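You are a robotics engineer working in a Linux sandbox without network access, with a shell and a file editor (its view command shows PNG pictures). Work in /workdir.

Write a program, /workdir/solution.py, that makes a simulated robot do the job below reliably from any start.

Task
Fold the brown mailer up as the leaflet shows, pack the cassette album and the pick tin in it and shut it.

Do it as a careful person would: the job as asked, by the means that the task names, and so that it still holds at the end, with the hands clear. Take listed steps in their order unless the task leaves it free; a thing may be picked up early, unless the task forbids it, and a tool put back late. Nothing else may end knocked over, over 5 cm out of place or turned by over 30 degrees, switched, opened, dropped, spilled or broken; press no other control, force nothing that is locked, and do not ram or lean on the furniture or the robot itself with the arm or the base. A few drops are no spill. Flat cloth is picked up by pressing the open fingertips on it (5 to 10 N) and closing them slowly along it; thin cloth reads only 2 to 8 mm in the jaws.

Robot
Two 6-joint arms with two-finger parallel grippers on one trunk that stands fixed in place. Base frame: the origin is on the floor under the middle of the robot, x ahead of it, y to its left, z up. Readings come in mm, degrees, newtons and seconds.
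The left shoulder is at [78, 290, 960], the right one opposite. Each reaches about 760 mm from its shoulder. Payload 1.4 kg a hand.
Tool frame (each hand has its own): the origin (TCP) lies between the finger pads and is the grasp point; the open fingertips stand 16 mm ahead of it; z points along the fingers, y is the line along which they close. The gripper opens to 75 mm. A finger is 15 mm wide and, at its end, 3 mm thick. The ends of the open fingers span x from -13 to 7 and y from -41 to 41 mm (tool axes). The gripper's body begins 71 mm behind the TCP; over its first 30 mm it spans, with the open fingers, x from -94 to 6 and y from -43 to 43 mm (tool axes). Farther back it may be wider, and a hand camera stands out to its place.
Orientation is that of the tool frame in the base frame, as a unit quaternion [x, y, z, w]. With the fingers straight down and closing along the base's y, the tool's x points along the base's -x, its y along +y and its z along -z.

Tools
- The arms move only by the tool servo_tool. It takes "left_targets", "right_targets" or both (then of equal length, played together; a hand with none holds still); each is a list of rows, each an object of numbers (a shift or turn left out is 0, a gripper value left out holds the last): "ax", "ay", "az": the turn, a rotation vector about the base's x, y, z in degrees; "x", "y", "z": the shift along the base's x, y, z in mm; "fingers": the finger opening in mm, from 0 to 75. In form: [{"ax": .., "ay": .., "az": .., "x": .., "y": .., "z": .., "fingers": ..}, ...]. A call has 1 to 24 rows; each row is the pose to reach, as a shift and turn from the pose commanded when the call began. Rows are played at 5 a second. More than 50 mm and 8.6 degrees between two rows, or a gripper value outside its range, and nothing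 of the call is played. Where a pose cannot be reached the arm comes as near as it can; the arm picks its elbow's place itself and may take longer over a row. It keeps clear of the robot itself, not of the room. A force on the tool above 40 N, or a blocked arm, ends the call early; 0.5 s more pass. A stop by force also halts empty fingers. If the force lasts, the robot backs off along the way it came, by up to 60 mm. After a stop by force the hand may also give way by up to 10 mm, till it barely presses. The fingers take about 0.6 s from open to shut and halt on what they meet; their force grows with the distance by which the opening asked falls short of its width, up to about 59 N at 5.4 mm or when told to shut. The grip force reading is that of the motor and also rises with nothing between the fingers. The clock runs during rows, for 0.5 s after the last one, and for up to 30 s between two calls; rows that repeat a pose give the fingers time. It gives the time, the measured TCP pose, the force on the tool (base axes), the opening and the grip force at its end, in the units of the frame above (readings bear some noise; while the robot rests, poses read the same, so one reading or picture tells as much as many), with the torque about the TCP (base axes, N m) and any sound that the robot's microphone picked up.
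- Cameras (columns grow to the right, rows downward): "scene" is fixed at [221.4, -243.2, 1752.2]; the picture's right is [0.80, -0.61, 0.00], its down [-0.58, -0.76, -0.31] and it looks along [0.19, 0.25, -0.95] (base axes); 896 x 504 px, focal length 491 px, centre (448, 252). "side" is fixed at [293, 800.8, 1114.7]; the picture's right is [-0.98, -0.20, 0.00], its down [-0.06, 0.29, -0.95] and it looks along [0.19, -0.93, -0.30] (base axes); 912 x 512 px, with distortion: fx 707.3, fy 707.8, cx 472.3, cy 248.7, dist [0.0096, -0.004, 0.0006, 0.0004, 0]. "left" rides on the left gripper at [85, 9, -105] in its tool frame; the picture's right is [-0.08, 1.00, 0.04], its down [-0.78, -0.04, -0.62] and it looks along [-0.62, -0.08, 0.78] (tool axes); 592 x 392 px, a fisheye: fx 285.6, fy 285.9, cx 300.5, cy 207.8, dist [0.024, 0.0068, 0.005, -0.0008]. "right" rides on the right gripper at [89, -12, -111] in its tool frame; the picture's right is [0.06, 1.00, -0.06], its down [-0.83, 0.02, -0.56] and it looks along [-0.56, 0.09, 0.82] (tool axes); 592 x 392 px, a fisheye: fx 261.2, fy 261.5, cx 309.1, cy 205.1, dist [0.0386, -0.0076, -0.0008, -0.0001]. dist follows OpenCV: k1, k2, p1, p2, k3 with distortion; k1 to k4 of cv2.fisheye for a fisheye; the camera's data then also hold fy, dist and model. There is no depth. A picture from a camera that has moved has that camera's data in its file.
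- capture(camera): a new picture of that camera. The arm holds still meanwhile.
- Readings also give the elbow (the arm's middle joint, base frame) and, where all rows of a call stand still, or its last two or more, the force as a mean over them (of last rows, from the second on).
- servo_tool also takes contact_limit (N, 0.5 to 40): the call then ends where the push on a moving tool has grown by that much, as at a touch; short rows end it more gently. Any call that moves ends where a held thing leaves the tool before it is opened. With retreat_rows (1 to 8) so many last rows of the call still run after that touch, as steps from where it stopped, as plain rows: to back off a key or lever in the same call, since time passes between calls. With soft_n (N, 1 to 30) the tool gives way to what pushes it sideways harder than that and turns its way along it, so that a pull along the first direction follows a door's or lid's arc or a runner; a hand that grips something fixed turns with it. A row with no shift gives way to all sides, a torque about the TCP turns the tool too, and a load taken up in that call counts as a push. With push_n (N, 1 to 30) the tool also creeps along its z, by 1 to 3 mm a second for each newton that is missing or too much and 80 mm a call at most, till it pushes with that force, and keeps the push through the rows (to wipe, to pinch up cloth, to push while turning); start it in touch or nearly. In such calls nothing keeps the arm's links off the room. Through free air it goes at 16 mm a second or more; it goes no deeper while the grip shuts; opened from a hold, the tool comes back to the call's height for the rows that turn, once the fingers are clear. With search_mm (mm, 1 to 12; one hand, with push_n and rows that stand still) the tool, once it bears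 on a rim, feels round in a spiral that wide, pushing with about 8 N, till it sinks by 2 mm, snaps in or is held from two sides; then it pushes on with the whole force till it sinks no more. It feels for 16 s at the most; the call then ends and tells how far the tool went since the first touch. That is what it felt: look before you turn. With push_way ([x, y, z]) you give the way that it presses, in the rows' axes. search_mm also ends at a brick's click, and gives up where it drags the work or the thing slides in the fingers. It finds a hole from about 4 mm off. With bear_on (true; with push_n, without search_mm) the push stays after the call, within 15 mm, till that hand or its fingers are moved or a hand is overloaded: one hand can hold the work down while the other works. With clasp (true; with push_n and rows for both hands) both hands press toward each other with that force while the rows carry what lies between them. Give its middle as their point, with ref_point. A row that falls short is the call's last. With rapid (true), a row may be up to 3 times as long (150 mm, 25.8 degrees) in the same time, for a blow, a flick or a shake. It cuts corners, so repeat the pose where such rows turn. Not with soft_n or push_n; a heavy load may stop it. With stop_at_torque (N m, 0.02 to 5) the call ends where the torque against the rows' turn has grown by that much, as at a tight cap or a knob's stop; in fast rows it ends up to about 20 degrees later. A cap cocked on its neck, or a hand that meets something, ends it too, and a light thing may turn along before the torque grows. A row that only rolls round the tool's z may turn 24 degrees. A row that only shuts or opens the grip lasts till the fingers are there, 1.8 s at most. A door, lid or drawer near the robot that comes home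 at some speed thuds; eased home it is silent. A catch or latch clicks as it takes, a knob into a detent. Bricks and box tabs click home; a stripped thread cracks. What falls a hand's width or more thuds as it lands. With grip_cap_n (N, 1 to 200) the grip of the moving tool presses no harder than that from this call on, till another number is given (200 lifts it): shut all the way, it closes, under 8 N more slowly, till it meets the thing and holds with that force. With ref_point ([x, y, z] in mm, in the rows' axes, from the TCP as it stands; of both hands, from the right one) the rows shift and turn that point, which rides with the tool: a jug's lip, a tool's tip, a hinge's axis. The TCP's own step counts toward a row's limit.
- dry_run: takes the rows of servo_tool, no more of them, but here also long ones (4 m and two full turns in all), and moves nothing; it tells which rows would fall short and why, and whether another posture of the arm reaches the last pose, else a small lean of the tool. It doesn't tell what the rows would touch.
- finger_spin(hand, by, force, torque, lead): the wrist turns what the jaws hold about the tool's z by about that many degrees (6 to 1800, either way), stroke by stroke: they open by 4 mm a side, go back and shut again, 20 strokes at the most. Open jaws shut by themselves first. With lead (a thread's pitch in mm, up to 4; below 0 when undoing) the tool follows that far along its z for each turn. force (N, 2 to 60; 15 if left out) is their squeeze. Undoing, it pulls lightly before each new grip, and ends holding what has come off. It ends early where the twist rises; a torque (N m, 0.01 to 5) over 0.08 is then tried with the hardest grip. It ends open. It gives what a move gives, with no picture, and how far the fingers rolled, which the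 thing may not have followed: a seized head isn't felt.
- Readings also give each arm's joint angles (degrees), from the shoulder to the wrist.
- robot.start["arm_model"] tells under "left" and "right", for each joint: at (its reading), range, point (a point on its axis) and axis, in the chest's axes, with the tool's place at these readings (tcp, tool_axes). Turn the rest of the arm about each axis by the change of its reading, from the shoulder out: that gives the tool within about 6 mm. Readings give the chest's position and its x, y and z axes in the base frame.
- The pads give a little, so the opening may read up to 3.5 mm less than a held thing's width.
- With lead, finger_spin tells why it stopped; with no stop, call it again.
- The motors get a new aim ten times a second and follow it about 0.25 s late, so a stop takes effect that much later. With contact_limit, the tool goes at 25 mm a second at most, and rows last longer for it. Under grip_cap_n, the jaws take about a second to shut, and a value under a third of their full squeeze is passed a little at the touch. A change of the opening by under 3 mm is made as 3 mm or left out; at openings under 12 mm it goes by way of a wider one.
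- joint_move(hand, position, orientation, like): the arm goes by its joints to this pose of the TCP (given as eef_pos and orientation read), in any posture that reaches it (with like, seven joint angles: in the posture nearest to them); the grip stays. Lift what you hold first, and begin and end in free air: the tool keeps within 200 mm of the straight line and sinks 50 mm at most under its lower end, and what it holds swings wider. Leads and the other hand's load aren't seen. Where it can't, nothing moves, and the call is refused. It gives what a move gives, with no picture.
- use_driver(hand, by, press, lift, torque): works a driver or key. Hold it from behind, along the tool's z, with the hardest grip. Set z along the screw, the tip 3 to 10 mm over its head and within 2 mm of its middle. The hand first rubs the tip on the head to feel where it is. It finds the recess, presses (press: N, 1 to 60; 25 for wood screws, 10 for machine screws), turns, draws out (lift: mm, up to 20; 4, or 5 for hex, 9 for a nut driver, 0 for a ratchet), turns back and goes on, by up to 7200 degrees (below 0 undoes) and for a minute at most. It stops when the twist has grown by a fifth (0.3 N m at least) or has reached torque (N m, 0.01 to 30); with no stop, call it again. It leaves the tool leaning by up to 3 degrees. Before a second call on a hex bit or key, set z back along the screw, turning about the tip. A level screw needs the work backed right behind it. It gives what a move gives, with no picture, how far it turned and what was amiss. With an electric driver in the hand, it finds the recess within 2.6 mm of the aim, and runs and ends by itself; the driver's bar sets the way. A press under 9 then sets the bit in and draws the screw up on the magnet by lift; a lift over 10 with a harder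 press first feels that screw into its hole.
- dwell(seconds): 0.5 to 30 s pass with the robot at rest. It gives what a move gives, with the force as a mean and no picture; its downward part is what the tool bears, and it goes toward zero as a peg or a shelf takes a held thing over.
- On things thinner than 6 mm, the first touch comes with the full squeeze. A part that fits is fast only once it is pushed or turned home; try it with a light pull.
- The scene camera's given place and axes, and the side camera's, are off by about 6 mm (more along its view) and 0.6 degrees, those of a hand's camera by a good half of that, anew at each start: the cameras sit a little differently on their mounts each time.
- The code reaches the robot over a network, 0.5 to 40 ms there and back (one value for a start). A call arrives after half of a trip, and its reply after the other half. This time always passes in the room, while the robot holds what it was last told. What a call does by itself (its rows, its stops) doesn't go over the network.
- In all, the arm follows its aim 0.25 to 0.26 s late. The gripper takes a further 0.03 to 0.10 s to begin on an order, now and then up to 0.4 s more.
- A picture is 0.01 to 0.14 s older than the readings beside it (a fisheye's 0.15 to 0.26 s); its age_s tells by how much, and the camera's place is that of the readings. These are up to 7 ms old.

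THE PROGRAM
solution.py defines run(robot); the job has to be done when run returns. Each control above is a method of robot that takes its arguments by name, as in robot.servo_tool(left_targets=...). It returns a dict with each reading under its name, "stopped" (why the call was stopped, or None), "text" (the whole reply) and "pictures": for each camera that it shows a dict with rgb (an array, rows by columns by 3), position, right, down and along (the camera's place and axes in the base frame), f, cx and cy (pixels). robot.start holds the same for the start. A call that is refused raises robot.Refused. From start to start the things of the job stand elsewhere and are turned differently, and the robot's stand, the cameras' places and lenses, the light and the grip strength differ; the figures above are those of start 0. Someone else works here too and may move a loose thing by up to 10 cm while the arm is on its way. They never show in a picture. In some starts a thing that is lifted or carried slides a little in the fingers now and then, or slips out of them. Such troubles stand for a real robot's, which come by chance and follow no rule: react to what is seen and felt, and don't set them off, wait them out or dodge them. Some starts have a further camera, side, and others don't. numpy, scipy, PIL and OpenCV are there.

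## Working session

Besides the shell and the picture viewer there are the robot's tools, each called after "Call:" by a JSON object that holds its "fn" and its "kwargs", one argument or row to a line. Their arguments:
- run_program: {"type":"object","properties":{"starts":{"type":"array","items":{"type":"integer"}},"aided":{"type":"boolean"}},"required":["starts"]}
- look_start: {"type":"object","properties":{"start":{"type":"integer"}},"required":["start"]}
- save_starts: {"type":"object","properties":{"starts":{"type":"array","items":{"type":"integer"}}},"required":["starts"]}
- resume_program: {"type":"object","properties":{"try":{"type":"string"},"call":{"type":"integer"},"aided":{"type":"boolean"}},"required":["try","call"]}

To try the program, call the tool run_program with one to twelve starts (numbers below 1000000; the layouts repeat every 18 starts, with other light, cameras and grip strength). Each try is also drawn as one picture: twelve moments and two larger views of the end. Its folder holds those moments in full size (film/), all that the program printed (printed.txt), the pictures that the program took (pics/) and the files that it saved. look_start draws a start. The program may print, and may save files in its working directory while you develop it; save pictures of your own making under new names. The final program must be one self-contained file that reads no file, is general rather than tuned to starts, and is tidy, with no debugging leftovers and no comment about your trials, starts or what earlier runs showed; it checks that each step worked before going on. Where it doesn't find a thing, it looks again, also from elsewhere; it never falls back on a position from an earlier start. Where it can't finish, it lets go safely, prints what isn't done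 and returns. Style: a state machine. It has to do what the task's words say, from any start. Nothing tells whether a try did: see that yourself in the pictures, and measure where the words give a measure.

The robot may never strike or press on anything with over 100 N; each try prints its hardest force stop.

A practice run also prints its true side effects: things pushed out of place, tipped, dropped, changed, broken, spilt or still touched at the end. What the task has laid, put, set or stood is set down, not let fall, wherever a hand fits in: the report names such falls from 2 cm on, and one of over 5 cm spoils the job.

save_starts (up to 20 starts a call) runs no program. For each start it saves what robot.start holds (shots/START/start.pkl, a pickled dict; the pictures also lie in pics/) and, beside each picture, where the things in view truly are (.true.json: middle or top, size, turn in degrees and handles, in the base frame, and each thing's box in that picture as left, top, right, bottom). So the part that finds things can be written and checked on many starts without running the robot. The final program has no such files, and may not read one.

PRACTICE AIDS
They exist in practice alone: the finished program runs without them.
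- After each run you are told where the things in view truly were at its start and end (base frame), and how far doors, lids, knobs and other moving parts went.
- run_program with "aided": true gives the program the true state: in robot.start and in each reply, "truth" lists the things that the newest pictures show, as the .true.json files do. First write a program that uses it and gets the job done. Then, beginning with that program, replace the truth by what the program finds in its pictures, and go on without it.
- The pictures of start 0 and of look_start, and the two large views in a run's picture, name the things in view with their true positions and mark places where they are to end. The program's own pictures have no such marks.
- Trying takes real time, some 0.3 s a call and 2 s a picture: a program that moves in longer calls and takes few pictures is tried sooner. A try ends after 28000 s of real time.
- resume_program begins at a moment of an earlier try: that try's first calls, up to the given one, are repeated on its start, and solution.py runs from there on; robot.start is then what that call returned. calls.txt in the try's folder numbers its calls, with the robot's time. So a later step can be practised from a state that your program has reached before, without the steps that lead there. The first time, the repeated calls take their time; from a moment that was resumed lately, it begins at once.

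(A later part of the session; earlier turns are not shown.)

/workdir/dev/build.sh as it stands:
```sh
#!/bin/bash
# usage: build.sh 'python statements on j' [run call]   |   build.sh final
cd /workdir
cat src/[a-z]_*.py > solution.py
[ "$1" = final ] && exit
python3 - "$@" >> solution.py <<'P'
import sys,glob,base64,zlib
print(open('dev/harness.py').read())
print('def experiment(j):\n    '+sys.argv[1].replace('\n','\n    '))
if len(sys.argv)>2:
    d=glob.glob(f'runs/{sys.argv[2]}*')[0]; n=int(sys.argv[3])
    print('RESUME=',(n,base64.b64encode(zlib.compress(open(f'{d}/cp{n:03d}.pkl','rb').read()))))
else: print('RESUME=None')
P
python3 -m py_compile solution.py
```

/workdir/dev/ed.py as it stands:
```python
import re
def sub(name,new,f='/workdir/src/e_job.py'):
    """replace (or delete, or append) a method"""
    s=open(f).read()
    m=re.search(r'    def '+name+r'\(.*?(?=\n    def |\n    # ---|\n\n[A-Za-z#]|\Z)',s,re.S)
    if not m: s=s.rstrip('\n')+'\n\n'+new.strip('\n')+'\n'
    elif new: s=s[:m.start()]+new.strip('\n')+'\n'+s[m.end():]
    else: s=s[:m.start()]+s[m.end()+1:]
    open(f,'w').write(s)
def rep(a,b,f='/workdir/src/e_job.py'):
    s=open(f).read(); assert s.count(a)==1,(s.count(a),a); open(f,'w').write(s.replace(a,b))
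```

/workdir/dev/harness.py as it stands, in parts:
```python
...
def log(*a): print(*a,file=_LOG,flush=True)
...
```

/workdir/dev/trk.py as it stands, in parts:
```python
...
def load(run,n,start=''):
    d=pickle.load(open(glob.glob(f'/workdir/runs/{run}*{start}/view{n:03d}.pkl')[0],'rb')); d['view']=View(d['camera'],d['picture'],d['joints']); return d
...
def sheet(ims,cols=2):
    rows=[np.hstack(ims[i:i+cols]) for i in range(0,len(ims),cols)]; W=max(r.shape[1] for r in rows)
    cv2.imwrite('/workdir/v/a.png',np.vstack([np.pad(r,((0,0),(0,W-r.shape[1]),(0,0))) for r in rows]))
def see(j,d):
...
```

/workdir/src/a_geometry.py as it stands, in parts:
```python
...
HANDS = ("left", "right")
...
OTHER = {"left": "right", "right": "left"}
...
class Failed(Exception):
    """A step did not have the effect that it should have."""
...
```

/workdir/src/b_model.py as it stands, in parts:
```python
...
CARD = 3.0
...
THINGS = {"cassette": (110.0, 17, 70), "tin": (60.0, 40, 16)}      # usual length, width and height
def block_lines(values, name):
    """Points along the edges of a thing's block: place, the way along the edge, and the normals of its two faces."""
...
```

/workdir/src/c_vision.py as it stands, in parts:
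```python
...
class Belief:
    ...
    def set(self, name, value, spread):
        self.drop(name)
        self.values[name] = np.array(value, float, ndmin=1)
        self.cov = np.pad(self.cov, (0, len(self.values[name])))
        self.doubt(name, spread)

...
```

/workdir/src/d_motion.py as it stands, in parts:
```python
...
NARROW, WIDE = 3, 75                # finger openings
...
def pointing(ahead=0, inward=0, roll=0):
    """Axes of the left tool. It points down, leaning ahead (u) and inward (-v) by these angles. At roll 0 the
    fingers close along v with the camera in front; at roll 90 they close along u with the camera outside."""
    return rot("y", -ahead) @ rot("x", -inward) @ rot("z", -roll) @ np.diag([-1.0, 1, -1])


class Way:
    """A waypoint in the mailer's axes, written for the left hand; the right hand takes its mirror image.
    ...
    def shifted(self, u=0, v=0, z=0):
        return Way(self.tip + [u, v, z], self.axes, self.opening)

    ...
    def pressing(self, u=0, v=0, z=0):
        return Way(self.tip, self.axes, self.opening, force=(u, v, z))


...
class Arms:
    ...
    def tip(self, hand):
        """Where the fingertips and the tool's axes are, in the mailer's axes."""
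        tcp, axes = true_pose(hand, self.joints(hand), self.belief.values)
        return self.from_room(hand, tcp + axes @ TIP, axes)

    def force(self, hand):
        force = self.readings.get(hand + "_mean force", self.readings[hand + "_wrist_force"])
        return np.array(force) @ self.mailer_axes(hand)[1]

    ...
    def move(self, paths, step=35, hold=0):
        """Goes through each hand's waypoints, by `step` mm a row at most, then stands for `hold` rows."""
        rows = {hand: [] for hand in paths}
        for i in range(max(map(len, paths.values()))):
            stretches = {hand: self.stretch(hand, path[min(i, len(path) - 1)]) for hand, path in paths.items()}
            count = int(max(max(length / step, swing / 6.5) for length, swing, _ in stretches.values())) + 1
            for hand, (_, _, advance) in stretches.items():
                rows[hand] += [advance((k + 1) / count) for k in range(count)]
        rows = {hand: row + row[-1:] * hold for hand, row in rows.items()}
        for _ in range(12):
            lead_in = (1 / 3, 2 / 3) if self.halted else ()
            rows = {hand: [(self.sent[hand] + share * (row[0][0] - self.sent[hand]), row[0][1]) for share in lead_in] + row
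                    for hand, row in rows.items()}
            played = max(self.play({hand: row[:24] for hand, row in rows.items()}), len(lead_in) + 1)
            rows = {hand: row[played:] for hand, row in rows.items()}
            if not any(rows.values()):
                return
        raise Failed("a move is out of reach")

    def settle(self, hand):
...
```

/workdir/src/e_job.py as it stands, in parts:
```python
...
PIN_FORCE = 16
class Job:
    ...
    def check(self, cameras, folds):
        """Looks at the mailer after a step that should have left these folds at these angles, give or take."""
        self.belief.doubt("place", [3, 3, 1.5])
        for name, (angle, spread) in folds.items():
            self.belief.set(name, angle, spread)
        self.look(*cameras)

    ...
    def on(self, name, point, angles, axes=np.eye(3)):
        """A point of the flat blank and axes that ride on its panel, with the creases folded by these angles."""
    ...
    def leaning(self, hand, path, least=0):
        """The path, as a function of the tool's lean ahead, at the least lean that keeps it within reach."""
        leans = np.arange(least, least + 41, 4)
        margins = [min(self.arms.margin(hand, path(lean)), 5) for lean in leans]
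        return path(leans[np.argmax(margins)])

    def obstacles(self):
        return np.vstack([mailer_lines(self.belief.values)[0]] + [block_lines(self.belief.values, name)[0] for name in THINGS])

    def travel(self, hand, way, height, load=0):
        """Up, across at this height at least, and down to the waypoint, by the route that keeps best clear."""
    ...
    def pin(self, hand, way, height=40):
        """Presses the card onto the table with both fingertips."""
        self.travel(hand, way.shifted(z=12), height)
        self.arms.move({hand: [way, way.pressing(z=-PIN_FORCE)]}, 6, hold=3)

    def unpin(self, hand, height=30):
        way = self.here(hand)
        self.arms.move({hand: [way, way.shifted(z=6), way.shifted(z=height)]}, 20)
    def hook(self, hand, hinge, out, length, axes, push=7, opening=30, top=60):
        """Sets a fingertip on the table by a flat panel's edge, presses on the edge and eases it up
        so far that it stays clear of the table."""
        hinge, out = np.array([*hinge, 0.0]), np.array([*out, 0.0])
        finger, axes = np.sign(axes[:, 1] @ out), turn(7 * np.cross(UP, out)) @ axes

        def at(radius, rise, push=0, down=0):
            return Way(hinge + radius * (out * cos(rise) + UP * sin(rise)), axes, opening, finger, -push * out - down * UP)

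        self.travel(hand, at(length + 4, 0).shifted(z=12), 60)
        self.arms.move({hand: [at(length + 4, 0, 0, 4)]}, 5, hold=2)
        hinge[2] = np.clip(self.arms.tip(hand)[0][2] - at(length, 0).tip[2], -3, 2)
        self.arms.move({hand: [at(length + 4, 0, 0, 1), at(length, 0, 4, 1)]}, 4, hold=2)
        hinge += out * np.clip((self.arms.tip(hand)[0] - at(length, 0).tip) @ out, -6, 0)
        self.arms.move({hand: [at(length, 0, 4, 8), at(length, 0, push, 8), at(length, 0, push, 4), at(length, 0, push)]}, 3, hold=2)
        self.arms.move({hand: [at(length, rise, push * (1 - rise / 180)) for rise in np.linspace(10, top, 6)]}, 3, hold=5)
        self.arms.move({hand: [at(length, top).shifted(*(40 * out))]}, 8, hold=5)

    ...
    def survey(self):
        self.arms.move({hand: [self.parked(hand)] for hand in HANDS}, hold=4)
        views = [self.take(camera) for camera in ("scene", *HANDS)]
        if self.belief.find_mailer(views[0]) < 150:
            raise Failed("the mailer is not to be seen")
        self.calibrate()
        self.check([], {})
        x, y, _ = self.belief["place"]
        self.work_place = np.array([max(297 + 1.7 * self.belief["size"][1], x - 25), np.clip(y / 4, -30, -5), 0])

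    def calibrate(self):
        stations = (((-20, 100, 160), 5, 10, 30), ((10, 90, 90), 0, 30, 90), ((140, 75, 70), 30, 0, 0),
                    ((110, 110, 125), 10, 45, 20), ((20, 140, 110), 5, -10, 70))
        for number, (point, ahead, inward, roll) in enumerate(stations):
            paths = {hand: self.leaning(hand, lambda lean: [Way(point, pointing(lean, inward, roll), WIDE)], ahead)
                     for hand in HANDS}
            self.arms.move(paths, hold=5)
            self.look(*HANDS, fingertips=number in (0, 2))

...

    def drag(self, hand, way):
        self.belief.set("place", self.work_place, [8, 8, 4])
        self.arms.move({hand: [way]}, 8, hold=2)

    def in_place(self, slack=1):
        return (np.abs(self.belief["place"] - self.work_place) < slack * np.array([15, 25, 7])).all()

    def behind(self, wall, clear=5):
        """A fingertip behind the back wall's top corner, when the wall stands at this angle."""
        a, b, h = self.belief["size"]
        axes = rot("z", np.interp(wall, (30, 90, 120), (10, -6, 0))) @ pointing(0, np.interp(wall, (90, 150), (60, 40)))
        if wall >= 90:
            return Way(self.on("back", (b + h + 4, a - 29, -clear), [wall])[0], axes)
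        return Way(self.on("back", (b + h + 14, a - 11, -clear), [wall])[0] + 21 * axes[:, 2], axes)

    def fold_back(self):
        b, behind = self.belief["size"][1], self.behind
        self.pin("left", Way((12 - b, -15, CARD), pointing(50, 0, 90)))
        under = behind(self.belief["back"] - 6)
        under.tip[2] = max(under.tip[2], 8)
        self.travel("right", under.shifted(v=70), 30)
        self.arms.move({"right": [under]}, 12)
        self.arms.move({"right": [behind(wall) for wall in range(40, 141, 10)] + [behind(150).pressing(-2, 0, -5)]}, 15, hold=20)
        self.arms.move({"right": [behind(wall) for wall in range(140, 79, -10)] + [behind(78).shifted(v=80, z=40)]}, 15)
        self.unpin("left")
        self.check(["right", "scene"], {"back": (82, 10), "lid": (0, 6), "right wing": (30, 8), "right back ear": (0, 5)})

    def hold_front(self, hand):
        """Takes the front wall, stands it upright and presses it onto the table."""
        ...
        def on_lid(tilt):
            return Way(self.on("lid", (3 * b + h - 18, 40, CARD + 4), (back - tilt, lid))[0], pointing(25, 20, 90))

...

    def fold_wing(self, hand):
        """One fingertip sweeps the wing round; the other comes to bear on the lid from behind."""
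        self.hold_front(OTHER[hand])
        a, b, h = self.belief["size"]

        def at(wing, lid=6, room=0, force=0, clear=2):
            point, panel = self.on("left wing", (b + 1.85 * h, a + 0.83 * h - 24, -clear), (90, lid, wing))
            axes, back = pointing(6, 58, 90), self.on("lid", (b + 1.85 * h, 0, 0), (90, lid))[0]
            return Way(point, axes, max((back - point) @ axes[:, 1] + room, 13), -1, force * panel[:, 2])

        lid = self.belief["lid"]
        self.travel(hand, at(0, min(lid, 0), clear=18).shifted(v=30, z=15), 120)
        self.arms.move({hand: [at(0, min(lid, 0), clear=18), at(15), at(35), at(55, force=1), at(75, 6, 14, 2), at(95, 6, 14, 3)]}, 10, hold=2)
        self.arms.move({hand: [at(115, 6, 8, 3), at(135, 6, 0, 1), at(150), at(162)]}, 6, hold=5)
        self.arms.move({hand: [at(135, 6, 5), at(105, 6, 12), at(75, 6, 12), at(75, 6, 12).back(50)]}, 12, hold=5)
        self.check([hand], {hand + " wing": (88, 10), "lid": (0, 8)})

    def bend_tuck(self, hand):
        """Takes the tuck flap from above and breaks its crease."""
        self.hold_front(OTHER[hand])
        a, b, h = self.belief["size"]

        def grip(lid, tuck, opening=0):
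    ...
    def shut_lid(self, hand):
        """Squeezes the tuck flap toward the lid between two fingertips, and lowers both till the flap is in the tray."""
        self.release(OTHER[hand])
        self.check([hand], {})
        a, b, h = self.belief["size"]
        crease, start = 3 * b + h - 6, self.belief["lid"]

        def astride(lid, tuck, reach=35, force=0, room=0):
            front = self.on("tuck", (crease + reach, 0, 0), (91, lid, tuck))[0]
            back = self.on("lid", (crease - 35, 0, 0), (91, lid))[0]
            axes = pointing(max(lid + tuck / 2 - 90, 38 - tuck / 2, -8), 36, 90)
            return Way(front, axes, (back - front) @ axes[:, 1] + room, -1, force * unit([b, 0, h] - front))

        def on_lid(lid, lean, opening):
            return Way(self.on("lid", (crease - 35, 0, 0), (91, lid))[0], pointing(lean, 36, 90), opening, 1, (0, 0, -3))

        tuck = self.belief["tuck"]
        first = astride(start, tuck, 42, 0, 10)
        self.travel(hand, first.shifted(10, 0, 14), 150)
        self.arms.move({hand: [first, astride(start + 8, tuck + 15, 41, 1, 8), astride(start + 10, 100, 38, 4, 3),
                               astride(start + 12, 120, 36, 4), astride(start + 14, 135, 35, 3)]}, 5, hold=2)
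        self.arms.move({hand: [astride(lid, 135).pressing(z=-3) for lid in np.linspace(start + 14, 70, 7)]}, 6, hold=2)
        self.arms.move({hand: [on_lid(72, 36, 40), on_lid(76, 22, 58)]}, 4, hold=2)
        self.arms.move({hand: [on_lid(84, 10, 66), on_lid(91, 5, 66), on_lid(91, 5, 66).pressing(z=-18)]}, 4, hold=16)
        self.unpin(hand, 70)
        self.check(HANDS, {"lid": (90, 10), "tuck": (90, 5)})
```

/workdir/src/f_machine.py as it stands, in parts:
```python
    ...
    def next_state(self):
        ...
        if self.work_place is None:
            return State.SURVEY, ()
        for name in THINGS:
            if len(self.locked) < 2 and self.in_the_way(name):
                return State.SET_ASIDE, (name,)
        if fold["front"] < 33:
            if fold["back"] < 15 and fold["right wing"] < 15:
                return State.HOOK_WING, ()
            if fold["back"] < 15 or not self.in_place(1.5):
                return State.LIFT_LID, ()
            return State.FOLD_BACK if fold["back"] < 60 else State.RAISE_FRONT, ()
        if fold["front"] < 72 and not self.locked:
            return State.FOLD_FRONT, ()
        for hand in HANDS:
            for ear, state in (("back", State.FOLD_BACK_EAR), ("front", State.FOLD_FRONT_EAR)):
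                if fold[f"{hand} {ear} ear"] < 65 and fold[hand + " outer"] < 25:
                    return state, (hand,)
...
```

```bash
cd /workdir && cat > dev/lg.sh <<'P'
#!/bin/bash
# lg.sh run from to [width]
awk -v a=$2 -v b=$3 '{n=($1~/^[0-9]+$/)?$1:(($2~/^[0-9]+$/)?$2:n)} n>=a&&n<=b' /workdir/runs/$1/log.txt | cut -c1-${4:-150}
P
chmod +x dev/lg.sh; dev/lg.sh 085_start11 18 118 | grep -v '??'; echo; dev/lg.sh 085_start10 34 46
```

```text
19 LOOK ('left', 'right') (309.1 7.4 26.5)  363 | 
19 AID (0.0 0.0 -0.5) 0 
19 STATE SET_ASIDE cassette t=30
20 travel l(209 255 89) g51 e(-3 3 -2) F(0 0 1)  
23 AID (-0.3 0.9 -0.4) [100] 
24 fetch l(213 249 41) g51 e(1 -1 0) F(0 0 1)  
26 fetch l(214 246 50) g15 e(3 -3 1) F(0 0 -1)  ca=[385,328,776]-91/0
27 set_aside l(228 273 52) g15 e(2 -4 1) F(-2 0 0)  ca=[384,355,778]0/1
28 set_aside l(227 273 41) g15 e(2 -4 0) F(0 0 0)  ca=[384,355,767]0/1
29 let_go l(231 267 41) g15 e(4 -6 0) F(-2 0 0)  ca=[390,353,767]0/1
31 let_go l(234 264 106) g45 e(3 -4 4) F(1 -1 0)  ca=[390,353,765]1/0
34 AID (0.2 0.8 -0.7) [187] 
34 STATE HOOK_WING t=53
35 travel l(148 54 16) g75 e(-3 -1 1) F(0 0 1)  
36 pin l(153 56 2) g75 e(1 1 -1) F(-3 4 22)  bm=[309,6,733]-64/0
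37 travel r(166 117 14) g30 e(0 -1 0) F(0 0 1)  
38 hook r(161 119 2) g30 e(-5 1 0) F(-1 0 5)  
39 hook r(162 114 2) g30 e(-4 0 0) F(-5 4 3)  
40 hook r(162 113 2) g30 e(-4 -1 0) F(1 6 8)  
41 hook r(170 76 50) g30 e(4 -15 8) F(0 0 0)  
42 hook r(165 130 39) g30 e(-1 -1 -2) F(1 0 0)  
43 unpin l(159 51 65) g75 e(7 -5 3) F(0 0 0)  bm=[311,6,733]-64/0
46 AID (-0.0 0.1 0.0) [122] 
46 STATE HOOK_WING t=77
47 travel l(152 54 16) g75 e(1 -1 1) F(0 0 0)  
48 pin l(152 56 2) g75 e(1 1 -1) F(-3 5 22)  bm=[315,4,733]-64/0
49 travel r(166 115 12) g30 e(-1 -2 -2) F(-1 0 0)  
50 hook r(161 119 0) g30 e(-5 1 -1) F(-4 -1 5)  
51 hook r(162 114 1) g30 e(-5 0 1) F(-5 4 4)  
52 hook r(162 112 2) g30 e(-4 -1 1) F(-4 6 1)  
53 hook r(168 79 46) g30 e(2 -12 6) F(-1 0 -1)  
54 hook r(166 134 42) g30 e(0 4 2) F(3 0 -1)  
55 unpin l(159 50 66) g75 e(7 -5 4) F(0 0 -1)  bm=[316,4,733]-64/0
58 AID (-0.0 -0.0 -0.1) [128] 
58 STATE HOOK_WING t=98
59 travel l(154 56 13) g75 e(3 1 -2) F(0 0 1)  
60 pin l(149 56 2) g74 e(-2 1 -1) F(-1 4 18)  bm=[319,2,733]-64/0
61 travel r(164 119 16) g30 e(-2 1 2) F(-1 0 0)  
62 hook r(165 119 1) g30 e(-1 1 -1) F(-3 0 4)  
63 hook r(167 113 1) g30 e(1 0 1) F(-2 3 2)  
64 hook r(167 112 1) g30 e(1 -2 1) F(-4 5 2)  
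65 hook r(168 89 41) g30 e(2 -2 0) F(0 2 0)  rlw=64
66 hook r(169 133 40) g30 e(2 3 0) F(3 0 0)  rlw=31
67 unpin l(153 48 66) g75 e(4 -8 5) F(0 0 -2)  
70 AID (-0.2 0.1 -0.1) [112] 
70 STATE LIFT_LID t=119
71 travel l(-11 54 17) g66 e(1 -1 2) F(0 0 1)  
72 pin l(-13 59 3) g65 e(-1 4 0) F(0 3 28)  
73 travel r(167 133 20) g36 e(5 5 3) F(0 0 0)  
74 take_wing r(162 99 17) g36 e(0 -2 0) F(0 1 1)  
76 lift_lid r(96 104 93) g2 e(0 3 -8) F(2 0 -2)  bm=[317,0,733]-65/0 B=55 L=4 rlw=41
77 lift_lid r(139 99 65) g2 e(-1 -1 -3) F(-1 -2 -2)  bm=[319,2,733]-64/0 B=32 L=-2 rlw=40
78 unpin l(-12 54 62) g66 e(1 -5 -1) F(0 0 -2)  bm=[319,2,734]-64/0 B=31 L=0
79 travel l(0 198 110) g60 e(0 -2 0) F(1 -1 0)  B=30
80 drag r(135 101 62) g2 e(-5 0 -6) F(1 0 -2)  bm=[381,-4,734]-90/0 B=28 L=1
81 let_go r(134 102 58) g2 e(-2 1 -4) F(-1 -1 1)  bm=[379,-4,733]-90/0 B=27 L=2 rlw=39
83 let_go r(108 132 70) g30 e(-2 -1 -5) F(1 0 -1)  B=24 L=1 rlw=32
86 AID (0.2 0.2 -0.1) [274, 114] 
86 STATE FOLD_BACK t=150
88 travel l(-43 -17 19) g3 e(1 -2 4) F(0 0 0) M2  
95 pin l(-34 -13 16) g3 e(10 2 13) F(-1 2 0) M1  
97 travel r(122 134 9) g2 e(-5 0 1) F(-2 0 1)  
98 fold_back r(124 63 9) g2 e(-3 -1 1) F(-1 1 1)  bm=[379,5,733]-87/0 L=0
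100 fold_back r(0 70 29) g2 e(-7 5 -8) F(2 0 -1)  bm=[300,78,734]-106/1 low=1 F=1 L=1
101 fold_back r(78 144 96) g2 e(3 0 -1) F(-2 -1 1)  bm=[310,75,733]-99/0
102 unpin l(-8 -8 81) g3 e(27 3 37) F(1 -1 0) M2  
105 AID (-0.6 -0.7 -0.4) [108, 179] 
105 STATE LIFT_LID t=181
106 travel r(144 128 59) g36 e(-3 0 0) F(0 0 1)  
107 take_wing r(150 99 60) g36 e(3 -1 1) F(-1 1 1)  
109 travel l(22 209 145) g60 e(22 9 35) F(-1 0 0)  bm=[310,76,733]-99/0 L=0 rlw=40
110 drag r(144 102 69) g2 e(4 1 1) F(-2 0 0)  bm=[386,0,735]-91/1 B=27 L=1
111 let_go r(147 102 69) g2 e(2 0 0) F(-1 0 0)  bm=[389,0,735]-91/1
113 let_go r(140 136 92) g30 e(1 2 -3) F(2 0 -1)  bm=[389,0,733]-91/0 B=25 lfe=1 rlw=32
116 AID (0.1 -0.5 -0.1) [273, 130] 
116 STATE FOLD_BACK t=200
117 travel l(-47 -18 15) g3 e(-3 -3 0) F(-1 1 1)  
118 pin l(-41 -13 4) g2 e(3 2 1) F(-5 -1 17)  bm=[390,0,733]-91/0

34 AID (0.1 0.4 -0.4) [97] 
34 STATE HOOK_WING t=52
35 travel l(152 56 14) g75 e(-2 1 -1) F(0 0 1)  
36 pin l(149 55 -1) g75 e(-4 0 -4) F(-4 1 17)  bm=[449,128,739]-91/0
37 travel r(167 124 14) g30 e(-1 -1 0) F(0 0 1)  
38 hook r(163 133 -3) g30 e(-5 7 -5) F(-7 3 8)  
39 hook r(165 110 0) g30 e(-3 -11 1) F(-3 2 2)  
40 hook r(166 107 0) g30 e(-2 -9 1) F(-2 5 1)  
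41 hook r(170 74 48) g30 e(2 -18 8) F(-3 2 0)  rlw=2
42 hook r(169 134 38) g30 e(1 2 -3) F(1 -1 -1)  
43 unpin l(154 52 61) g75 e(5 -3 2) F(1 0 -2)  
46 AID (-1.5 1.5 -0.1) [61] 
46 STATE HOOK_WING t=78
```

```bash
cd /workdir; for s in 11 10 1; do echo == $s; awk '/STATE/{p=($3=="HOOK_SIDE")} p&&/ hook /' runs/085_start$s/log.txt | awk 'NR%5!=0' | cut -c1-100; done; dev/lg.sh 085_start1 37 42;  dev/lg.sh 085_start10 50 53
```

```text
== 11
207 hook r(-3 194 2) g30 e(-3 -1 0) F(-1 1 4)  
208 hook r(-1 188 2) g30 e(-1 -3 1) F(-1 3 1)  
209 hook r(1 187 2) g30 e(1 -1 0) F(-3 6 1)  bm=[384,0,733]-88/0
211 hook r(2 162 51) g30 e(2 1 2) F(-1 6 4)  bm=[385,0,733]-88/0 rwt=42 riw=15
217 hook r(-1 195 1) g30 e(-1 0 -1) F(0 1 6)  rwt=5 riw=-4
218 hook r(0 190 1) g30 e(0 -2 0) F(-3 4 5)  
219 hook r(0 188 2) g30 e(0 -2 1) F(-2 6 2)  
221 hook r(5 156 50) g30 e(5 -6 2) F(0 2 -1)  row=8 rwt=44 riw=12
268 hook l(-4 198 2) g30 e(-4 2 0) F(-1 0 6)  
269 hook l(-3 190 2) g30 e(-3 -1 0) F(-2 4 5)  
270 hook l(-3 189 3) g30 e(-3 -1 1) F(0 5 6)  
272 hook l(2 162 51) g30 e(2 -1 1) F(0 3 0)  bm=[391,-3,733]-91/0 low=7 lwt=36 liw=14 F=89
278 hook l(-1 195 3) g30 e(-1 -1 1) F(-1 1 2)  lwt=6 liw=-3
279 hook l(3 188 5) g30 e(3 -3 2) F(-1 4 1)  lwt=9
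280 hook l(3 187 5) g30 e(3 -1 2) F(1 6 2)  lwt=8 liw=-2
282 hook l(5 155 54) g30 e(5 -6 4) F(0 2 -1)  low=9 lwt=44 liw=12
== 10
165 hook r(-5 208 0) g30 e(-5 0 -2) F(-1 0 2)  
166 hook r(-2 199 1) g31 e(-2 -4 1) F(-2 2 1)  
167 hook r(-1 198 1) g31 e(-1 -2 1) F(0 6 2)  
169 hook r(1 167 53) g31 e(1 -3 3) F(0 3 1)  bm=[429,-4,739]-90/0 row=1 rwt=45 riw=14
217 hook l(-4 210 2) g30 e(-4 2 0) F(-1 1 5)  
218 hook l(-1 201 3) g30 e(-1 -3 1) F(-1 3 1)  
219 hook l(0 199 3) g30 e(0 -2 1) F(0 5 4)  bm=[434,-8,739]-88/0
221 hook l(3 169 54) g30 e(3 -2 2) F(0 3 0)  low=2 lwt=44 liw=14
== 1
153 hook r(-3 206 2) g30 e(-3 0 0) F(-1 1 7)  
154 hook r(-3 204 2) g30 e(-3 2 1) F(-1 5 9)  
155 hook r(-3 203 2) g30 e(-3 1 1) F(-1 7 9)  
157 hook r(-1 171 57) g30 e(-1 0 2) F(-2 4 1)  riw=15 rwt=43
205 hook l(-4 208 2) g30 e(-4 2 0) F(-1 0 9)  
206 hook l(-3 201 2) g30 e(-3 -2 1) F(-3 3 3)  
207 hook l(-3 199 3) g30 e(-3 -1 1) F(-2 6 3)  
209 hook l(1 171 56) g30 e(1 1 2) F(0 3 1)  bm=[433,-29,750]-89/0 liw=15 lwt=41 low=1
37 travel r(176 120 13) g30 e(-3 0 -1) F(0 0 1)  
38 hook r(180 121 1) g30 e(0 1 -1) F(-4 0 4)  
39 hook r(180 114 2) g30 e(0 -2 1) F(-5 4 2)  
40 hook r(180 112 1) g30 e(0 -2 1) F(-5 7 2)  
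41 hook r(181 88 47) g30 e(1 0 2) F(-1 4 4)  rlw=60
42 hook r(181 127 42) g30 e(2 -1 -3) F(4 0 0)  rlw=29
50 hook r(165 127 -2) g30 e(-3 1 -4) F(-3 1 4)  rlw=1
51 hook r(166 112 0) g30 e(-2 -10 1) F(-1 1 1)  rlw=2
52 hook r(166 109 0) g30 e(-2 -6 2) F(-4 6 3)  
53 hook r(169 80 44) g30 e(1 -11 4) F(-2 3 0)  bm=[449,127,739]-91/0 rlw=69
```

```bash
cd /workdir && dev/lg.sh 085_start1 232 352 130 | grep -v -e AID -e travel; dev/lg.sh 085_start10 326 352 130 | grep -v -e AID
```

```text
233 tuck_side l(-39 77 80) g30 e(1 -3 0) F(0 0 -1)  bm=[432,-28,750]-89/1 liw=99 F=89 B=89
236 STATE PACK cassette t=459
238 let_go r(-60 36 33) g2 e(1 -2 1) F(-1 1 3)  bm=[432,-27,750]-89/1
240 let_go r(-59 67 79) g32 e(1 -2 2) F(0 0 -1)  bm=[431,-27,750]-89/0 rlw=16
246 fetch l(98 355 40) g54 e(-1 -1 -2) F(-1 0 1)  
248 fetch l(99 355 106) g17 e(0 -1 -2) F(-3 0 -1)  ca=[522,328,849]0/0
251 lay_cassette l(19 0 41) g17 e(2 0 1) F(-1 2 0)  ca=[452,-27,786]-88/43
252 lay_cassette l(-6 0 53) g36 e(3 0 1) F(2 -2 -1)  ca=[451,-26,760]-91/90
253 lay_cassette l(-33 -1 121) g36 e(3 -1 5) F(1 -1 -1)  
256 STATE PACK tin t=496
262 fetch r(172 424 7) g73 e(1 -2 3) F(-3 -1 0)  
264 fetch r(173 423 78) g38 e(0 -2 1) F(1 0 -1)  pt=[610,-448,825]-142/0
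266 lay_tin r(8 0 28) g38 e(3 0 4) F(-3 2 10)  pt=[439,-25,776]-179/0
267 let_go r(10 -3 32) g38 e(3 -3 3) F(0 0 0)  pt=[441,-23,777]-179/0
269 let_go r(-36 -6 102) g52 e(1 -3 5) F(1 -1 -1)  pt=[441,-23,776]-179/0
272 STATE FOLD_WING right t=524
275 hold_front l(-61 39 33) g35 e(-2 0 -1) F(0 0 1)  
277 hold_front l(-62 40 31) g2 e(-2 1 -3) F(1 -1 12)  bm=[429,-27,750]-88/0 ca=[449,-26,760]-90/90 pt=[439,-23,776]-179/0
282 fold_wing r(40 77 113) g54 e(-2 -4 -1) F(2 2 -1)  rlw=100 L=0
283 fold_wing r(48 48 112) g17 e(2 2 -2) F(-2 2 0)  bm=[430,-27,750]-88/0 ca=[450,-25,760]-90/90 rlw=160 L=3
284 fold_wing r(41 136 140) g51 e(2 0 0) F(0 0 -1)  B=91 rlw=85
287 STATE FOLD_WING left t=551
288 let_go l(-60 38 33) g2 e(0 -2 1) F(-1 4 7)  
290 let_go l(-59 73 77) g32 e(0 1 1) F(1 -1 0)  
293 hold_front r(-59 41 34) g36 e(0 1 0) F(0 0 1)  
295 hold_front r(-60 42 32) g2 e(-1 3 -2) F(0 -1 12)  ca=[450,-26,760]-90/90
300 fold_wing l(39 75 118) g55 e(-3 -6 4) F(-1 2 1)  bm=[429,-27,750]-88/0 ca=[450,-25,760]-90/90 llw=104
301 fold_wing l(48 44 116) g18 e(1 -1 1) F(-1 2 1)  bm=[430,-28,750]-89/0 ca=[451,-27,760]-91/90 pt=[440,-24,776]-180/0 llw=160 L=
302 fold_wing l(27 118 148) g54 e(-12 -18 8) F(0 -17 -7)  bm=[439,13,773]-78/11 ca=[457,17,787]-80/100 pt=[443,17,801]-169/11 F=91
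305 STATE BEND_TUCK left t=582
   !! 306 stopped in row 7 (left hand): the held thing left the tool; the commanded pose is now the 
308 bend_tuck l(39 44 200) g24 e(-1 0 1) F(2 -1 0)  
FAIL While trying to fold the tuck flap: the left hand missed the tuck flap
310 let_go l(39 42 201) g0 e(-1 -2 2) F(0 -1 -1)  
312 let_go l(32 70 239) g32 e(0 0 1) F(0 0 -1)  
313 let_go r(-83 61 34) g2 e(2 -1 2) F(-1 -1 3)  
315 let_go r(-90 93 65) g32 e(0 3 -2) F(0 0 -1)  
320 STATE FOLD_WING left t=607
323 hold_front r(-59 41 34) g36 e(0 2 0) F(0 0 1)  
325 hold_front r(-60 42 33) g2 e(-1 3 -1) F(-1 1 8)  bm=[428,-18,750]-87/0 pt=[423,-18,776]161/0
330 fold_wing l(39 76 115) g55 e(-3 -4 1) F(-2 2 1)  bm=[428,-19,750]-88/0 ca=[426,-24,760]-111/90 pt=[423,-19,776]161/0
331 fold_wing l(54 53 113) g50 e(8 8 -1) F(-3 13 9)  bm=[436,-31,750]-94/0 ca=[434,-36,760]-118/90 pt=[432,-31,776]155/0 llw=78 L=
332 fold_wing l(39 135 139) g50 e(0 -1 -1) F(0 0 -1)  bm=[432,-27,750]-90/0 ca=[430,-32,760]-115/90 pt=[428,-26,776]158/0 B=90 llw
335 STATE FOLD_WING left t=632
337 fold_wing l(35 77 115) g53 e(-7 -4 0) F(-1 3 2)  llw=91 L=0
338 fold_wing l(50 56 113) g53 e(4 11 -1) F(-3 14 6)  bm=[441,-37,750]-96/0 ca=[439,-41,760]-121/90 pt=[437,-36,776]152/0 llw=100 
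339 fold_wing l(24 122 144) g53 e(-15 -14 4) F(-1 -12 -5)  bm=[437,11,767]-79/8 ca=[435,5,776]-103/95 pt=[429,9,792]169/8 llw=80 L
342 STATE BEND_TUCK left t=646
   !! 343 stopped in row 6 (left hand): the held thing left the tool; the commanded pose is now the 
345 bend_tuck l(40 45 199) g24 e(-1 2 0) F(1 -1 0)  pt=[411,-6,778]170/3
347 bend_tuck l(60 43 172) g2 e(-3 0 -2) F(-1 4 2)  bm=[430,-11,750]-84/0 ca=[424,0,760]-105/90 pt=[411,-6,776]171/0 F=87 B=88 L=-
348 bend_tuck l(6 73 217) g40 e(-1 0 1) F(1 -1 0)  bm=[431,-12,753]-85/3 ca=[425,-1,763]-106/93 pt=[411,-7,778]170/3 F=90 B=89 T=4
351 STATE FOLD_WING left t=663
326 let_go r(-55 51 31) g2 e(2 0 2) F(-1 0 0)  bm=[425,-6,739]-92/0 ca=[440,-9,749]-93/90 pt=[435,-13,765]177/0
328 let_go r(-51 86 76) g32 e(4 0 2) F(0 0 -1)  
329 travel r(3 201 111) g60 e(3 1 1) F(-1 0 0)  
333 travel l(44 2 207) g23 e(0 2 -1) F(0 0 1)  
334 shut_lid l(26 -3 129) g30 e(3 -3 3) F(-2 1 6)  B=91 L=11 T=135
335 shut_lid l(-24 -1 67) g30 e(-4 -1 -4) F(-1 0 4)  bm=[416,-4,739]-91/0 ca=[432,-6,749]-92/90 pt=[429,-10,765]178/0 llw=88 rlw=8
336 shut_lid l(-18 -7 81) g57 e(22 -7 16) F(-1 2 8)  bm=[423,-7,739]-90/0 ca=[439,-9,749]-92/90 pt=[435,-13,765]178/0 L=46 T=110
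337 shut_lid l(-32 -5 56) g65 e(16 -5 2) F(1 -2 11)  bm=[415,-5,739]-89/0 ca=[431,-7,749]-91/90 pt=[428,-11,765]179/0 llw=89 rlw=8
338 unpin l(-27 -7 129) g67 e(5 -3 3) F(0 -1 0)  bm=[419,-5,739]-89/0 ca=[434,-8,749]-91/90 pt=[431,-12,765]179/0 llw=88 rlw=88 L=
341 STATE SHUT_LID left t=643
345 travel l(-11 1 118) g71 e(0 1 0) F(0 0 1)  
346 shut_lid l(-12 0 88) g30 e(5 0 4) F(-1 0 2)  bm=[437,-8,739]-89/0 ca=[451,-10,749]-91/90 pt=[448,-14,765]179/0 F=91 L=62 T=114
347 shut_lid l(-25 2 64) g30 e(-5 2 -7) F(-1 0 3)  bm=[435,-4,739]-90/0 ca=[448,-7,749]-92/90 pt=[445,-11,765]179/0 llw=89 rlw=89 
348 shut_lid l(-36 -1 67) g58 e(4 -1 3) F(1 0 1)  bm=[430,-4,739]-91/0 ca=[443,-6,749]-93/90 pt=[439,-10,765]177/0 F=90 llw=88 rlw
349 shut_lid l(-45 2 51) g66 e(3 2 -4) F(0 0 12)  bm=[424,-1,739]-91/0 ca=[437,-3,749]-93/90 pt=[434,-7,765]177/0 F=89 llw=89 rlw=
350 unpin l(-39 -2 125) g66 e(5 -4 3) F(0 -1 -1)  
```

```bash
cd /workdir && for s in 11 10 1; do awk '/STATE/{p=($3=="HOOK_SIDE")} p&&/ hook /' runs/085_start$s/log.txt | awk 'NR%5==0' | cut -c1-100; done; sed -i 's/| cut -c1/| sed -E "s,(ca|pt)=[^ ]* ?,,g" | cut -c1/' dev/lg.sh; cp dev/lg.sh dev/lgt.sh; sed -i 's/| sed -E "[^"]*" //' dev/lgt.sh; dev/lg.sh 085_start10 335 338; dev/lg.sh 085_start11 393 399; dev/lg.sh 085_start1 299 305; ls runs/085_start1/pics | grep png | tail -32 | tr '\n' ' '
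cat > dev/vw.py <<'P'
import sys,glob,pickle,cv2,numpy as np
# vw.py run cols H n[:l,t,r,b]...
ims=[]; H=int(sys.argv[3]); cols=int(sys.argv[2])
for a in sys.argv[4:]:
    run=sys.argv[1]
    if '/' in a: run,a=a.split('/')
    n,_,c=a.partition(':'); d=pickle.load(open(glob.glob(f'/workdir/runs/{run}/view{int(n):03d}.pkl')[0],'rb')); im=d['picture']['rgb'][...,::-1]
    if c: c=list(map(int,c.split(','))); im=im[c[1]:c[3],c[0]:c[2]]
    im=cv2.resize(im,(int(im.shape[1]*H/im.shape[0]),H),interpolation=cv2.INTER_AREA if H<im.shape[0] else cv2.INTER_CUBIC); im=(255*(im/255.)**0.75).astype(np.uint8)
    cv2.putText(im,f"{n} {d['camera']}",(4,16),0,0.5,(0,255,255),1); ims.append(im)
rows=[np.hstack(ims[i:i+cols]) for i in range(0,len(ims),cols)]; W=max(r.shape[1] for r in rows)
cv2.imwrite('/workdir/v/a.png',np.vstack([np.pad(r,((0,0),(0,W-r.shape[1]),(0,0))) for r in rows]))
P
python3 dev/vw.py 085_start1 3 330 303 304 305:300,100,700,450
```

```text
212 hook r(5 197 49) g30 e(5 -4 0) F(0 0 -1)  rwt=18 riw=-1
222 hook r(1 200 49) g30 e(1 -2 0) F(2 0 0)  row=0 rwt=20 riw=0
273 hook l(1 203 50) g30 e(1 0 0) F(1 0 -1)  low=0 lwt=15 liw=0
283 hook l(1 200 52) g30 e(1 -1 2) F(1 0 -1)  low=0 lwt=20 liw=0
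170 hook r(0 208 51) g30 e(0 -2 1) F(0 0 -1)  row=0 rwt=20 riw=0
222 hook l(0 211 52) g30 e(0 -1 1) F(2 -1 0)  low=0 lwt=20 liw=0
158 hook r(1 210 55) g30 e(1 -1 0) F(2 0 -1)  riw=0 rwt=18
210 hook l(2 210 54) g30 e(2 0 0) F(2 0 -1)  liw=2 lwt=18 low=0
335 shut_lid l(-24 -1 67) g30 e(-4 -1 -4) F(-1 0 4)  bm=[416,-4,739]-91/0 llw=88 rlw=88 L=70 T=142
336 shut_lid l(-18 -7 81) g57 e(22 -7 16) F(-1 2 8)  bm=[423,-7,739]-90/0 L=46 T=110
337 shut_lid l(-32 -5 56) g65 e(16 -5 2) F(1 -2 11)  bm=[415,-5,739]-89/0 llw=89 rlw=89 L=82 T=106
338 unpin l(-27 -7 129) g67 e(5 -3 3) F(0 -1 0)  bm=[419,-5,739]-89/0 llw=88 rlw=88 L=46 T=80
393 AID (-0.1 0.6 0.6) [54] 
394 travel l(48 -1 207) g23 e(1 -1 -3) F(0 0 0)  
395 shut_lid l(30 -3 131) g29 e(5 -3 2) F(-1 1 5)  bm=[390,-4,733]-90/0 B=91 L=9 T=137
396 shut_lid l(-26 1 65) g29 e(-4 1 -4) F(0 0 3)  bm=[384,-1,733]-90/0 F=90 llw=88 L=71 rlw=88 T=140
397 shut_lid l(-20 -6 79) g59 e(22 -6 17) F(0 2 6)  bm=[391,-5,733]-89/0 L=50 T=101
398 shut_lid l(-46 3 50) g65 e(4 3 -2) F(-1 1 13)  bm=[375,1,733]-87/0 F=89 llw=89 L=91 rlw=89 T=88
399 unpin l(-41 2 123) g65 e(5 -1 3) F(1 0 -1)  
299 travel l(87 149 128) g13 e(2 0 -3) F(-1 0 0)  
300 fold_wing l(39 75 118) g55 e(-3 -6 4) F(-1 2 1)  bm=[429,-27,750]-88/0 llw=104
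301 fold_wing l(48 44 116) g18 e(1 -1 1) F(-1 2 1)  bm=[430,-28,750]-89/0 llw=160 L=3
302 fold_wing l(27 118 148) g54 e(-12 -18 8) F(0 -17 -7)  bm=[439,13,773]-78/11 F=91 llw=91 L=-5
305 AID (0.4 0.5 0.3) [27] 
305 STATE BEND_TUCK left t=582
293_right.png 294_scene.png 303_left.png 304_right.png 305_scene.png 311_left.png 312_right.png 313_scene.png 318_left.png 319_right.png 320_scene.png 329_left.png 330_right.png 331_scene.png 336_left.png 337_right.png 338_scene.png 351_left.png 352_right.png 353_scene.png 359_left.png 360_right.png 361_scene.png 366_left.png 367_right.png 368_scene.png 373_left.png 374_right.png 375_scene.png 382_left.png 383_right.png 384_scene.png 
```

View /workdir/v/a.png

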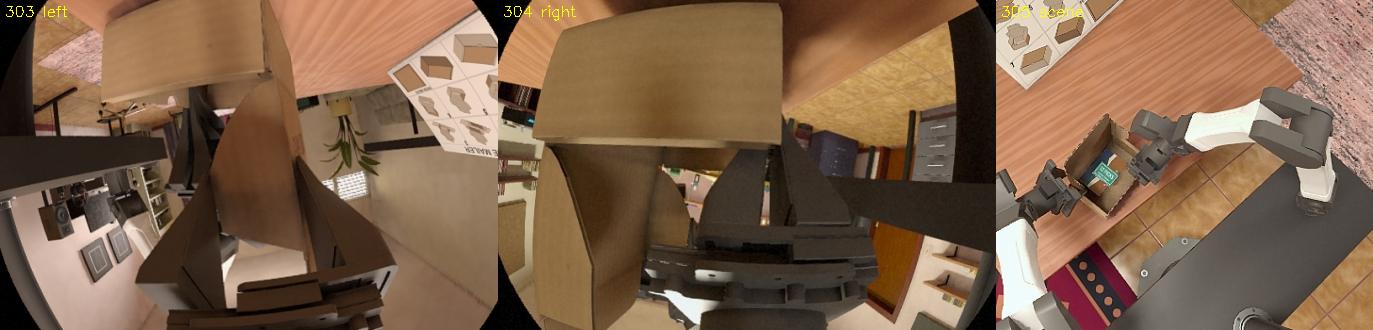

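```bash
cd /workdir && for s in 10 11 1; do echo == $s; grep -E ' (fold_back|raise_front|sweep|fold_front) ' runs/085_start$s/log.txt | grep -E '[BF]=' | sed -E 's/ [lr]\([^)]*\) g[0-9-]+ e\([^)]*\) F\([^)]*\)//g; s/ (fold_back|raise_front|sweep|fold_front) //; s/,7[0-9]+\]/]/; s/ [lr][a-z]{2}=[0-9-]+//g' | tr '\n' ';'; echo; done; dev/lg.sh 085_start10 174 245 120 | grep -v -e AID -e travel -e ' hook ' -e let_go -e hold_front
```

```text
== 10
81 F=1 B=141 L=1;82 B=79;90 bm=[436,-4]-97/23 B=69;91 B=68 L=0;92 bm=[435,-4]-97/21 B=67;94 bm=[436,-5]-97/19 F=17 B=66;95 bm=[443,-10]-97/0 F=106 B=67;96 bm=[430,-6]-98/1 F=61;97 bm=[430,-7]-98/0 F=56;104 F=84;105 bm=[430,-6]-98/0 F=127;106 bm=[436,-8]-101/0 F=144 B=68;107 F=82;
== 11
100 bm=[300,78]-106/1 F=1 L=1;122 B=143 L=4;123 B=80 L=1;132 bm=[399,3]-89/20 B=70 L=0;136 bm=[400,3]-89/18 B=69 F=15;137 bm=[406,1]-89/0 F=105;138 bm=[389,1]-91/1 B=70 F=61;139 bm=[389,1]-91/0 F=56;146 F=82;147 bm=[390,1]-91/0 F=130;148 bm=[399,-1]-93/0 F=147;149 F=84;
== 1
68 bm=[410,-29]-95/0 F=1 B=143;69 B=80;78 bm=[414,-29]-95/19 B=67;82 bm=[416,-30]-94/18 F=18 B=66;83 bm=[421,-36]-95/0 F=106 B=67;84 bm=[409,-32]-95/1 F=61;85 bm=[410,-32]-95/0 F=56 L=-1;92 F=84;93 F=129;94 bm=[414,-33]-96/0 F=148 B=68;95 F=85;
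175 raise_side r(-3 183 36) g2 e(3 -1 2) F(-2 -2 0)  bm=[429,-4,739]-89/0 row=12 rwt=31 riw=4
178 raise_side r(-5 83 96) g2 e(1 -6 0) F(-4 4 -4)  bm=[432,-3,739]-88/0 rfe=90 row=90 rwt=18 rbe=92 riw=0
179 raise_side r(-4 168 122) g36 e(2 -1 3) F(0 0 -1)  bm=[429,-5,739]-90/0 rfe=84 row=46 rwt=21 rbe=83 riw=1
182 STATE LOCK_SIDE right t=355
184 roll_side r(-12 66 66) g4 e(-6 0 -1) F(-4 2 6)  rfe=90 B=64 row=90 rwt=52 rbe=99 riw=36
189 hold_ear l(30 98 36) g35 e(-1 -1 -2) F(0 0 0)  
191 hold_ear l(12 109 19) g2 e(-7 2 -5) F(1 0 4)  bm=[430,-4,739]-87/0 lbe=70 rwt=53 rbe=90 riw=35 rlw=8
192 hold_ear l(17 110 23) g2 e(2 0 1) F(0 0 0)  bm=[430,-5,739]-88/0 riw=34 rlw=22
193 tuck_side r(-2 92 56) g61 e(4 -5 2) F(0 0 2)  bm=[431,-5,739]-87/0 rfe=88 row=80 rwt=72 rbe=88 riw=36
194 tuck_side r(-2 82 48) g36 e(4 -4 4) F(-1 1 3)  bm=[432,-5,739]-87/0 lbe=69 rfe=90 row=89 rwt=80 rbe=89 riw=38
195 tuck_side r(-2 84 24) g39 e(6 -4 4) F(-1 1 3)  F=84 rfe=93 row=90 rwt=89 rbe=90 riw=60
197 tuck_side r(-1 94 22) g14 e(6 -5 6) F(-3 1 10)  bm=[432,-3,739]-87/0 lbe=70 rfe=90 rwt=70 riw=110
   !! 199 {'heard': 'click, click'}
199 tuck_side r(0 94 13) g15 e(7 -5 5) F(-3 1 14)  bm=[432,-2,739]-87/0 rwt=80 riw=100
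201 tuck_side r(-39 84 79) g30 e(1 -2 1) F(0 0 -1)  bm=[432,-3,739]-88/0 F=88 rwt=79
208 STATE HOOK_SIDE left t=405
225 STATE RAISE_SIDE left t=433
227 raise_side l(-5 182 36) g2 e(1 -3 2) F(-1 -1 1)  low=10 lwt=31 liw=5
230 raise_side l(-4 83 96) g2 e(2 -6 0) F(-4 4 -4)  bm=[435,-9,739]-89/0 lfe=90 low=90 lwt=19 liw=0 lbe=90
231 raise_side l(-2 169 121) g36 e(4 -1 2) F(0 0 -1)  bm=[433,-8,739]-88/0 lfe=86 low=46 lwt=21 liw=1
234 STATE LOCK_SIDE left t=452
236 roll_side l(-10 64 67) g2 e(-4 -2 1) F(-2 1 2)  lfe=90 low=90 lwt=71 liw=11 lbe=90
237 tuck_side l(-3 94 58) g63 e(3 -3 4) F(-1 0 5)  lfe=88 low=76 lwt=92 liw=14 lbe=88
238 tuck_side l(-2 85 48) g36 e(4 -1 4) F(-2 1 3)  bm=[433,-8,739]-88/0 lfe=89 low=87 liw=28 lbe=89
239 tuck_side l(-2 84 25) g39 e(6 -4 5) F(-1 2 3)  lfe=90 low=90 lwt=99 liw=47 lbe=90
241 tuck_side l(-1 98 24) g14 e(6 -1 8) F(-4 1 13)  lwt=70 liw=110
   !! 243 {'heard': 'click, click'}
243 tuck_side l(-1 99 17) g15 e(6 -1 9) F(-4 2 18)  lwt=80 liw=100
245 tuck_side l(-33 84 92) g30 e(1 -2 2) F(0 0 -1)  F=89 liw=99
```

```bash
cd /workdir && python3 - <<'P'
import sys; sys.path.insert(0,'dev')
from ed import *
M='/workdir/src/d_motion.py'; F='/workdir/src/f_machine.py'
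rep('((20, 140, 110), 5, -10, 70))','((20, 165, 115), 5, -5, 70))')
rep('''        for _ in range(12):
            lead_in''','''        while any(rows.values()):
            lead_in''',M)
rep('''            rows = {hand: row[played:] for hand, row in rows.items()}
            if not any(rows.values()):
                return
        raise Failed("a move is out of reach")
''','''            rows = {hand: row[played + self.halted:] if len(row) > played + hold * self.halted else [] for hand, row in rows.items()}
''',M)
rep('''        self.arms.move({hand: [way, way.pressing(z=-PIN_FORCE)]}, 6, hold=3)
''','''        self.arms.move({hand: [way, way.pressing(z=-PIN_FORCE)]}, 6, hold=3)
        if self.arms.force(hand)[2] < PIN_FORCE / 3:
            raise Failed(f"the {hand} hand doesn't bear on the card")
''')
rep('''        self.travel(hand, at(length + 4, 0).shifted(z=12), 60)
        self.arms.move({hand: [at(length + 4, 0, 0, 4)]}, 5, hold=2)
        hinge[2] = np.clip(self.arms.tip(hand)[0][2] - at(length, 0).tip[2], -3, 2)
''','''        self.travel(hand, at(length + 7, 0).shifted(z=12), 60)
        self.check([hand], {})
        self.arms.move({hand: [at(length + 7, 0).shifted(z=10), at(length + 7, 0, 0, 4)]}, 5, hold=2)
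        hinge[2] = np.clip(self.arms.tip(hand)[0][2] - at(length, 0).tip[2], -6, 1) - 0.5
''')
sub('drag','''
    def drag(self, hand, way):
        """Draws the mailer to the work place. It trails the hand, so what is missing is looked at and made up."""
        extra = np.zeros(3)
        for _ in range(3):
            self.belief.set("place", self.work_place + extra, 0)
            self.arms.move({hand: [way]}, 8, hold=4)
            self.belief.set("place", self.work_place, [10, 10, 4])
            self.check(HANDS, {})
            if self.in_place(0.4):
                return
            extra = np.clip(extra + self.work_place - self.belief["place"], [-25, -25, -10], [25, 25, 10])
''')
rep('max(297 + 1.7','max(303 + 1.7')
rep('''        self.pin("left", Way((12 - b, -15, CARD), pointing(50, 0, 90)))
''','''        self.pin("left", self.leaning("left", lambda give: [Way((12 - b, -15, CARD), pointing(50 - give / 8, 0, 90))])[0])
''')
sub('fold_wing','''
    def fold_wing(self, hand):
        """One fingertip sweeps the wing round; the other comes to bear on the lid from behind."""
        self.hold_front(OTHER[hand])
        a, b, h = self.belief["size"]

        def at(wing, room=0, force=0, lid=3, clear=2):
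            point, panel = self.on("left wing", (b + 1.85 * h, a + 0.83 * h - 28, -clear), (90, lid, wing))
            axes, back = pointing(6, 58, 90), self.on("lid", (b + 1.85 * h, 0, 0), (90, lid))[0]
            return Way(point, axes, np.clip((back - point) @ axes[:, 1] + room, 13, WIDE), -1, force * panel[:, 2])

        first = at(0, lid=min(self.belief["lid"], 0), clear=18)
        if self.belief[hand + " wing"] < 45:
            self.travel(hand, first.shifted(v=30, z=15), 120)
            self.arms.move({hand: [first, at(15), at(35), at(55, 10, 1), at(75, 30, 2), at(95, 30, 3)]}, 10, hold=2)
        else:
            self.travel(hand, at(75, 30).back(60), 120)
            self.arms.move({hand: [at(75, 30, 2), at(95, 30, 3)]}, 10, hold=2)
        self.arms.move({hand: [at(115, 20, 3), at(135, 0, 2), at(150), at(162)]}, 6, hold=5)
        self.arms.move({hand: [at(135, 15), at(105, 34), at(75, 34), at(75, 34).back(55)]}, 12, hold=5)
        self.check([hand], {hand + " wing": (88, 10), "lid": (0, 8)})
''')
rep('''on_lid(72, 36, 40), on_lid(76, 22, 58)]}, 4, hold=2)
        self.arms.move({hand: [on_lid(84, 10, 66),''','''on_lid(70, 22, 36), on_lid(72, 4, 52), on_lid(78, 0, 66)]}, 4, hold=2)
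        self.arms.move({hand: [on_lid(84, 2, 66),''')
rep('< 18:','< 11:',F)
rep('self.in_place(1.5)','self.in_place(1.2)',F)
rep('''block_lines(self.belief.values, name)[0] for name in THINGS])''','''block_lines(self.belief.values, name)[0] for name in THINGS if name in self.belief.values])''')
P
dev/build.sh 'j.run()'
```

```text
(no output)
```

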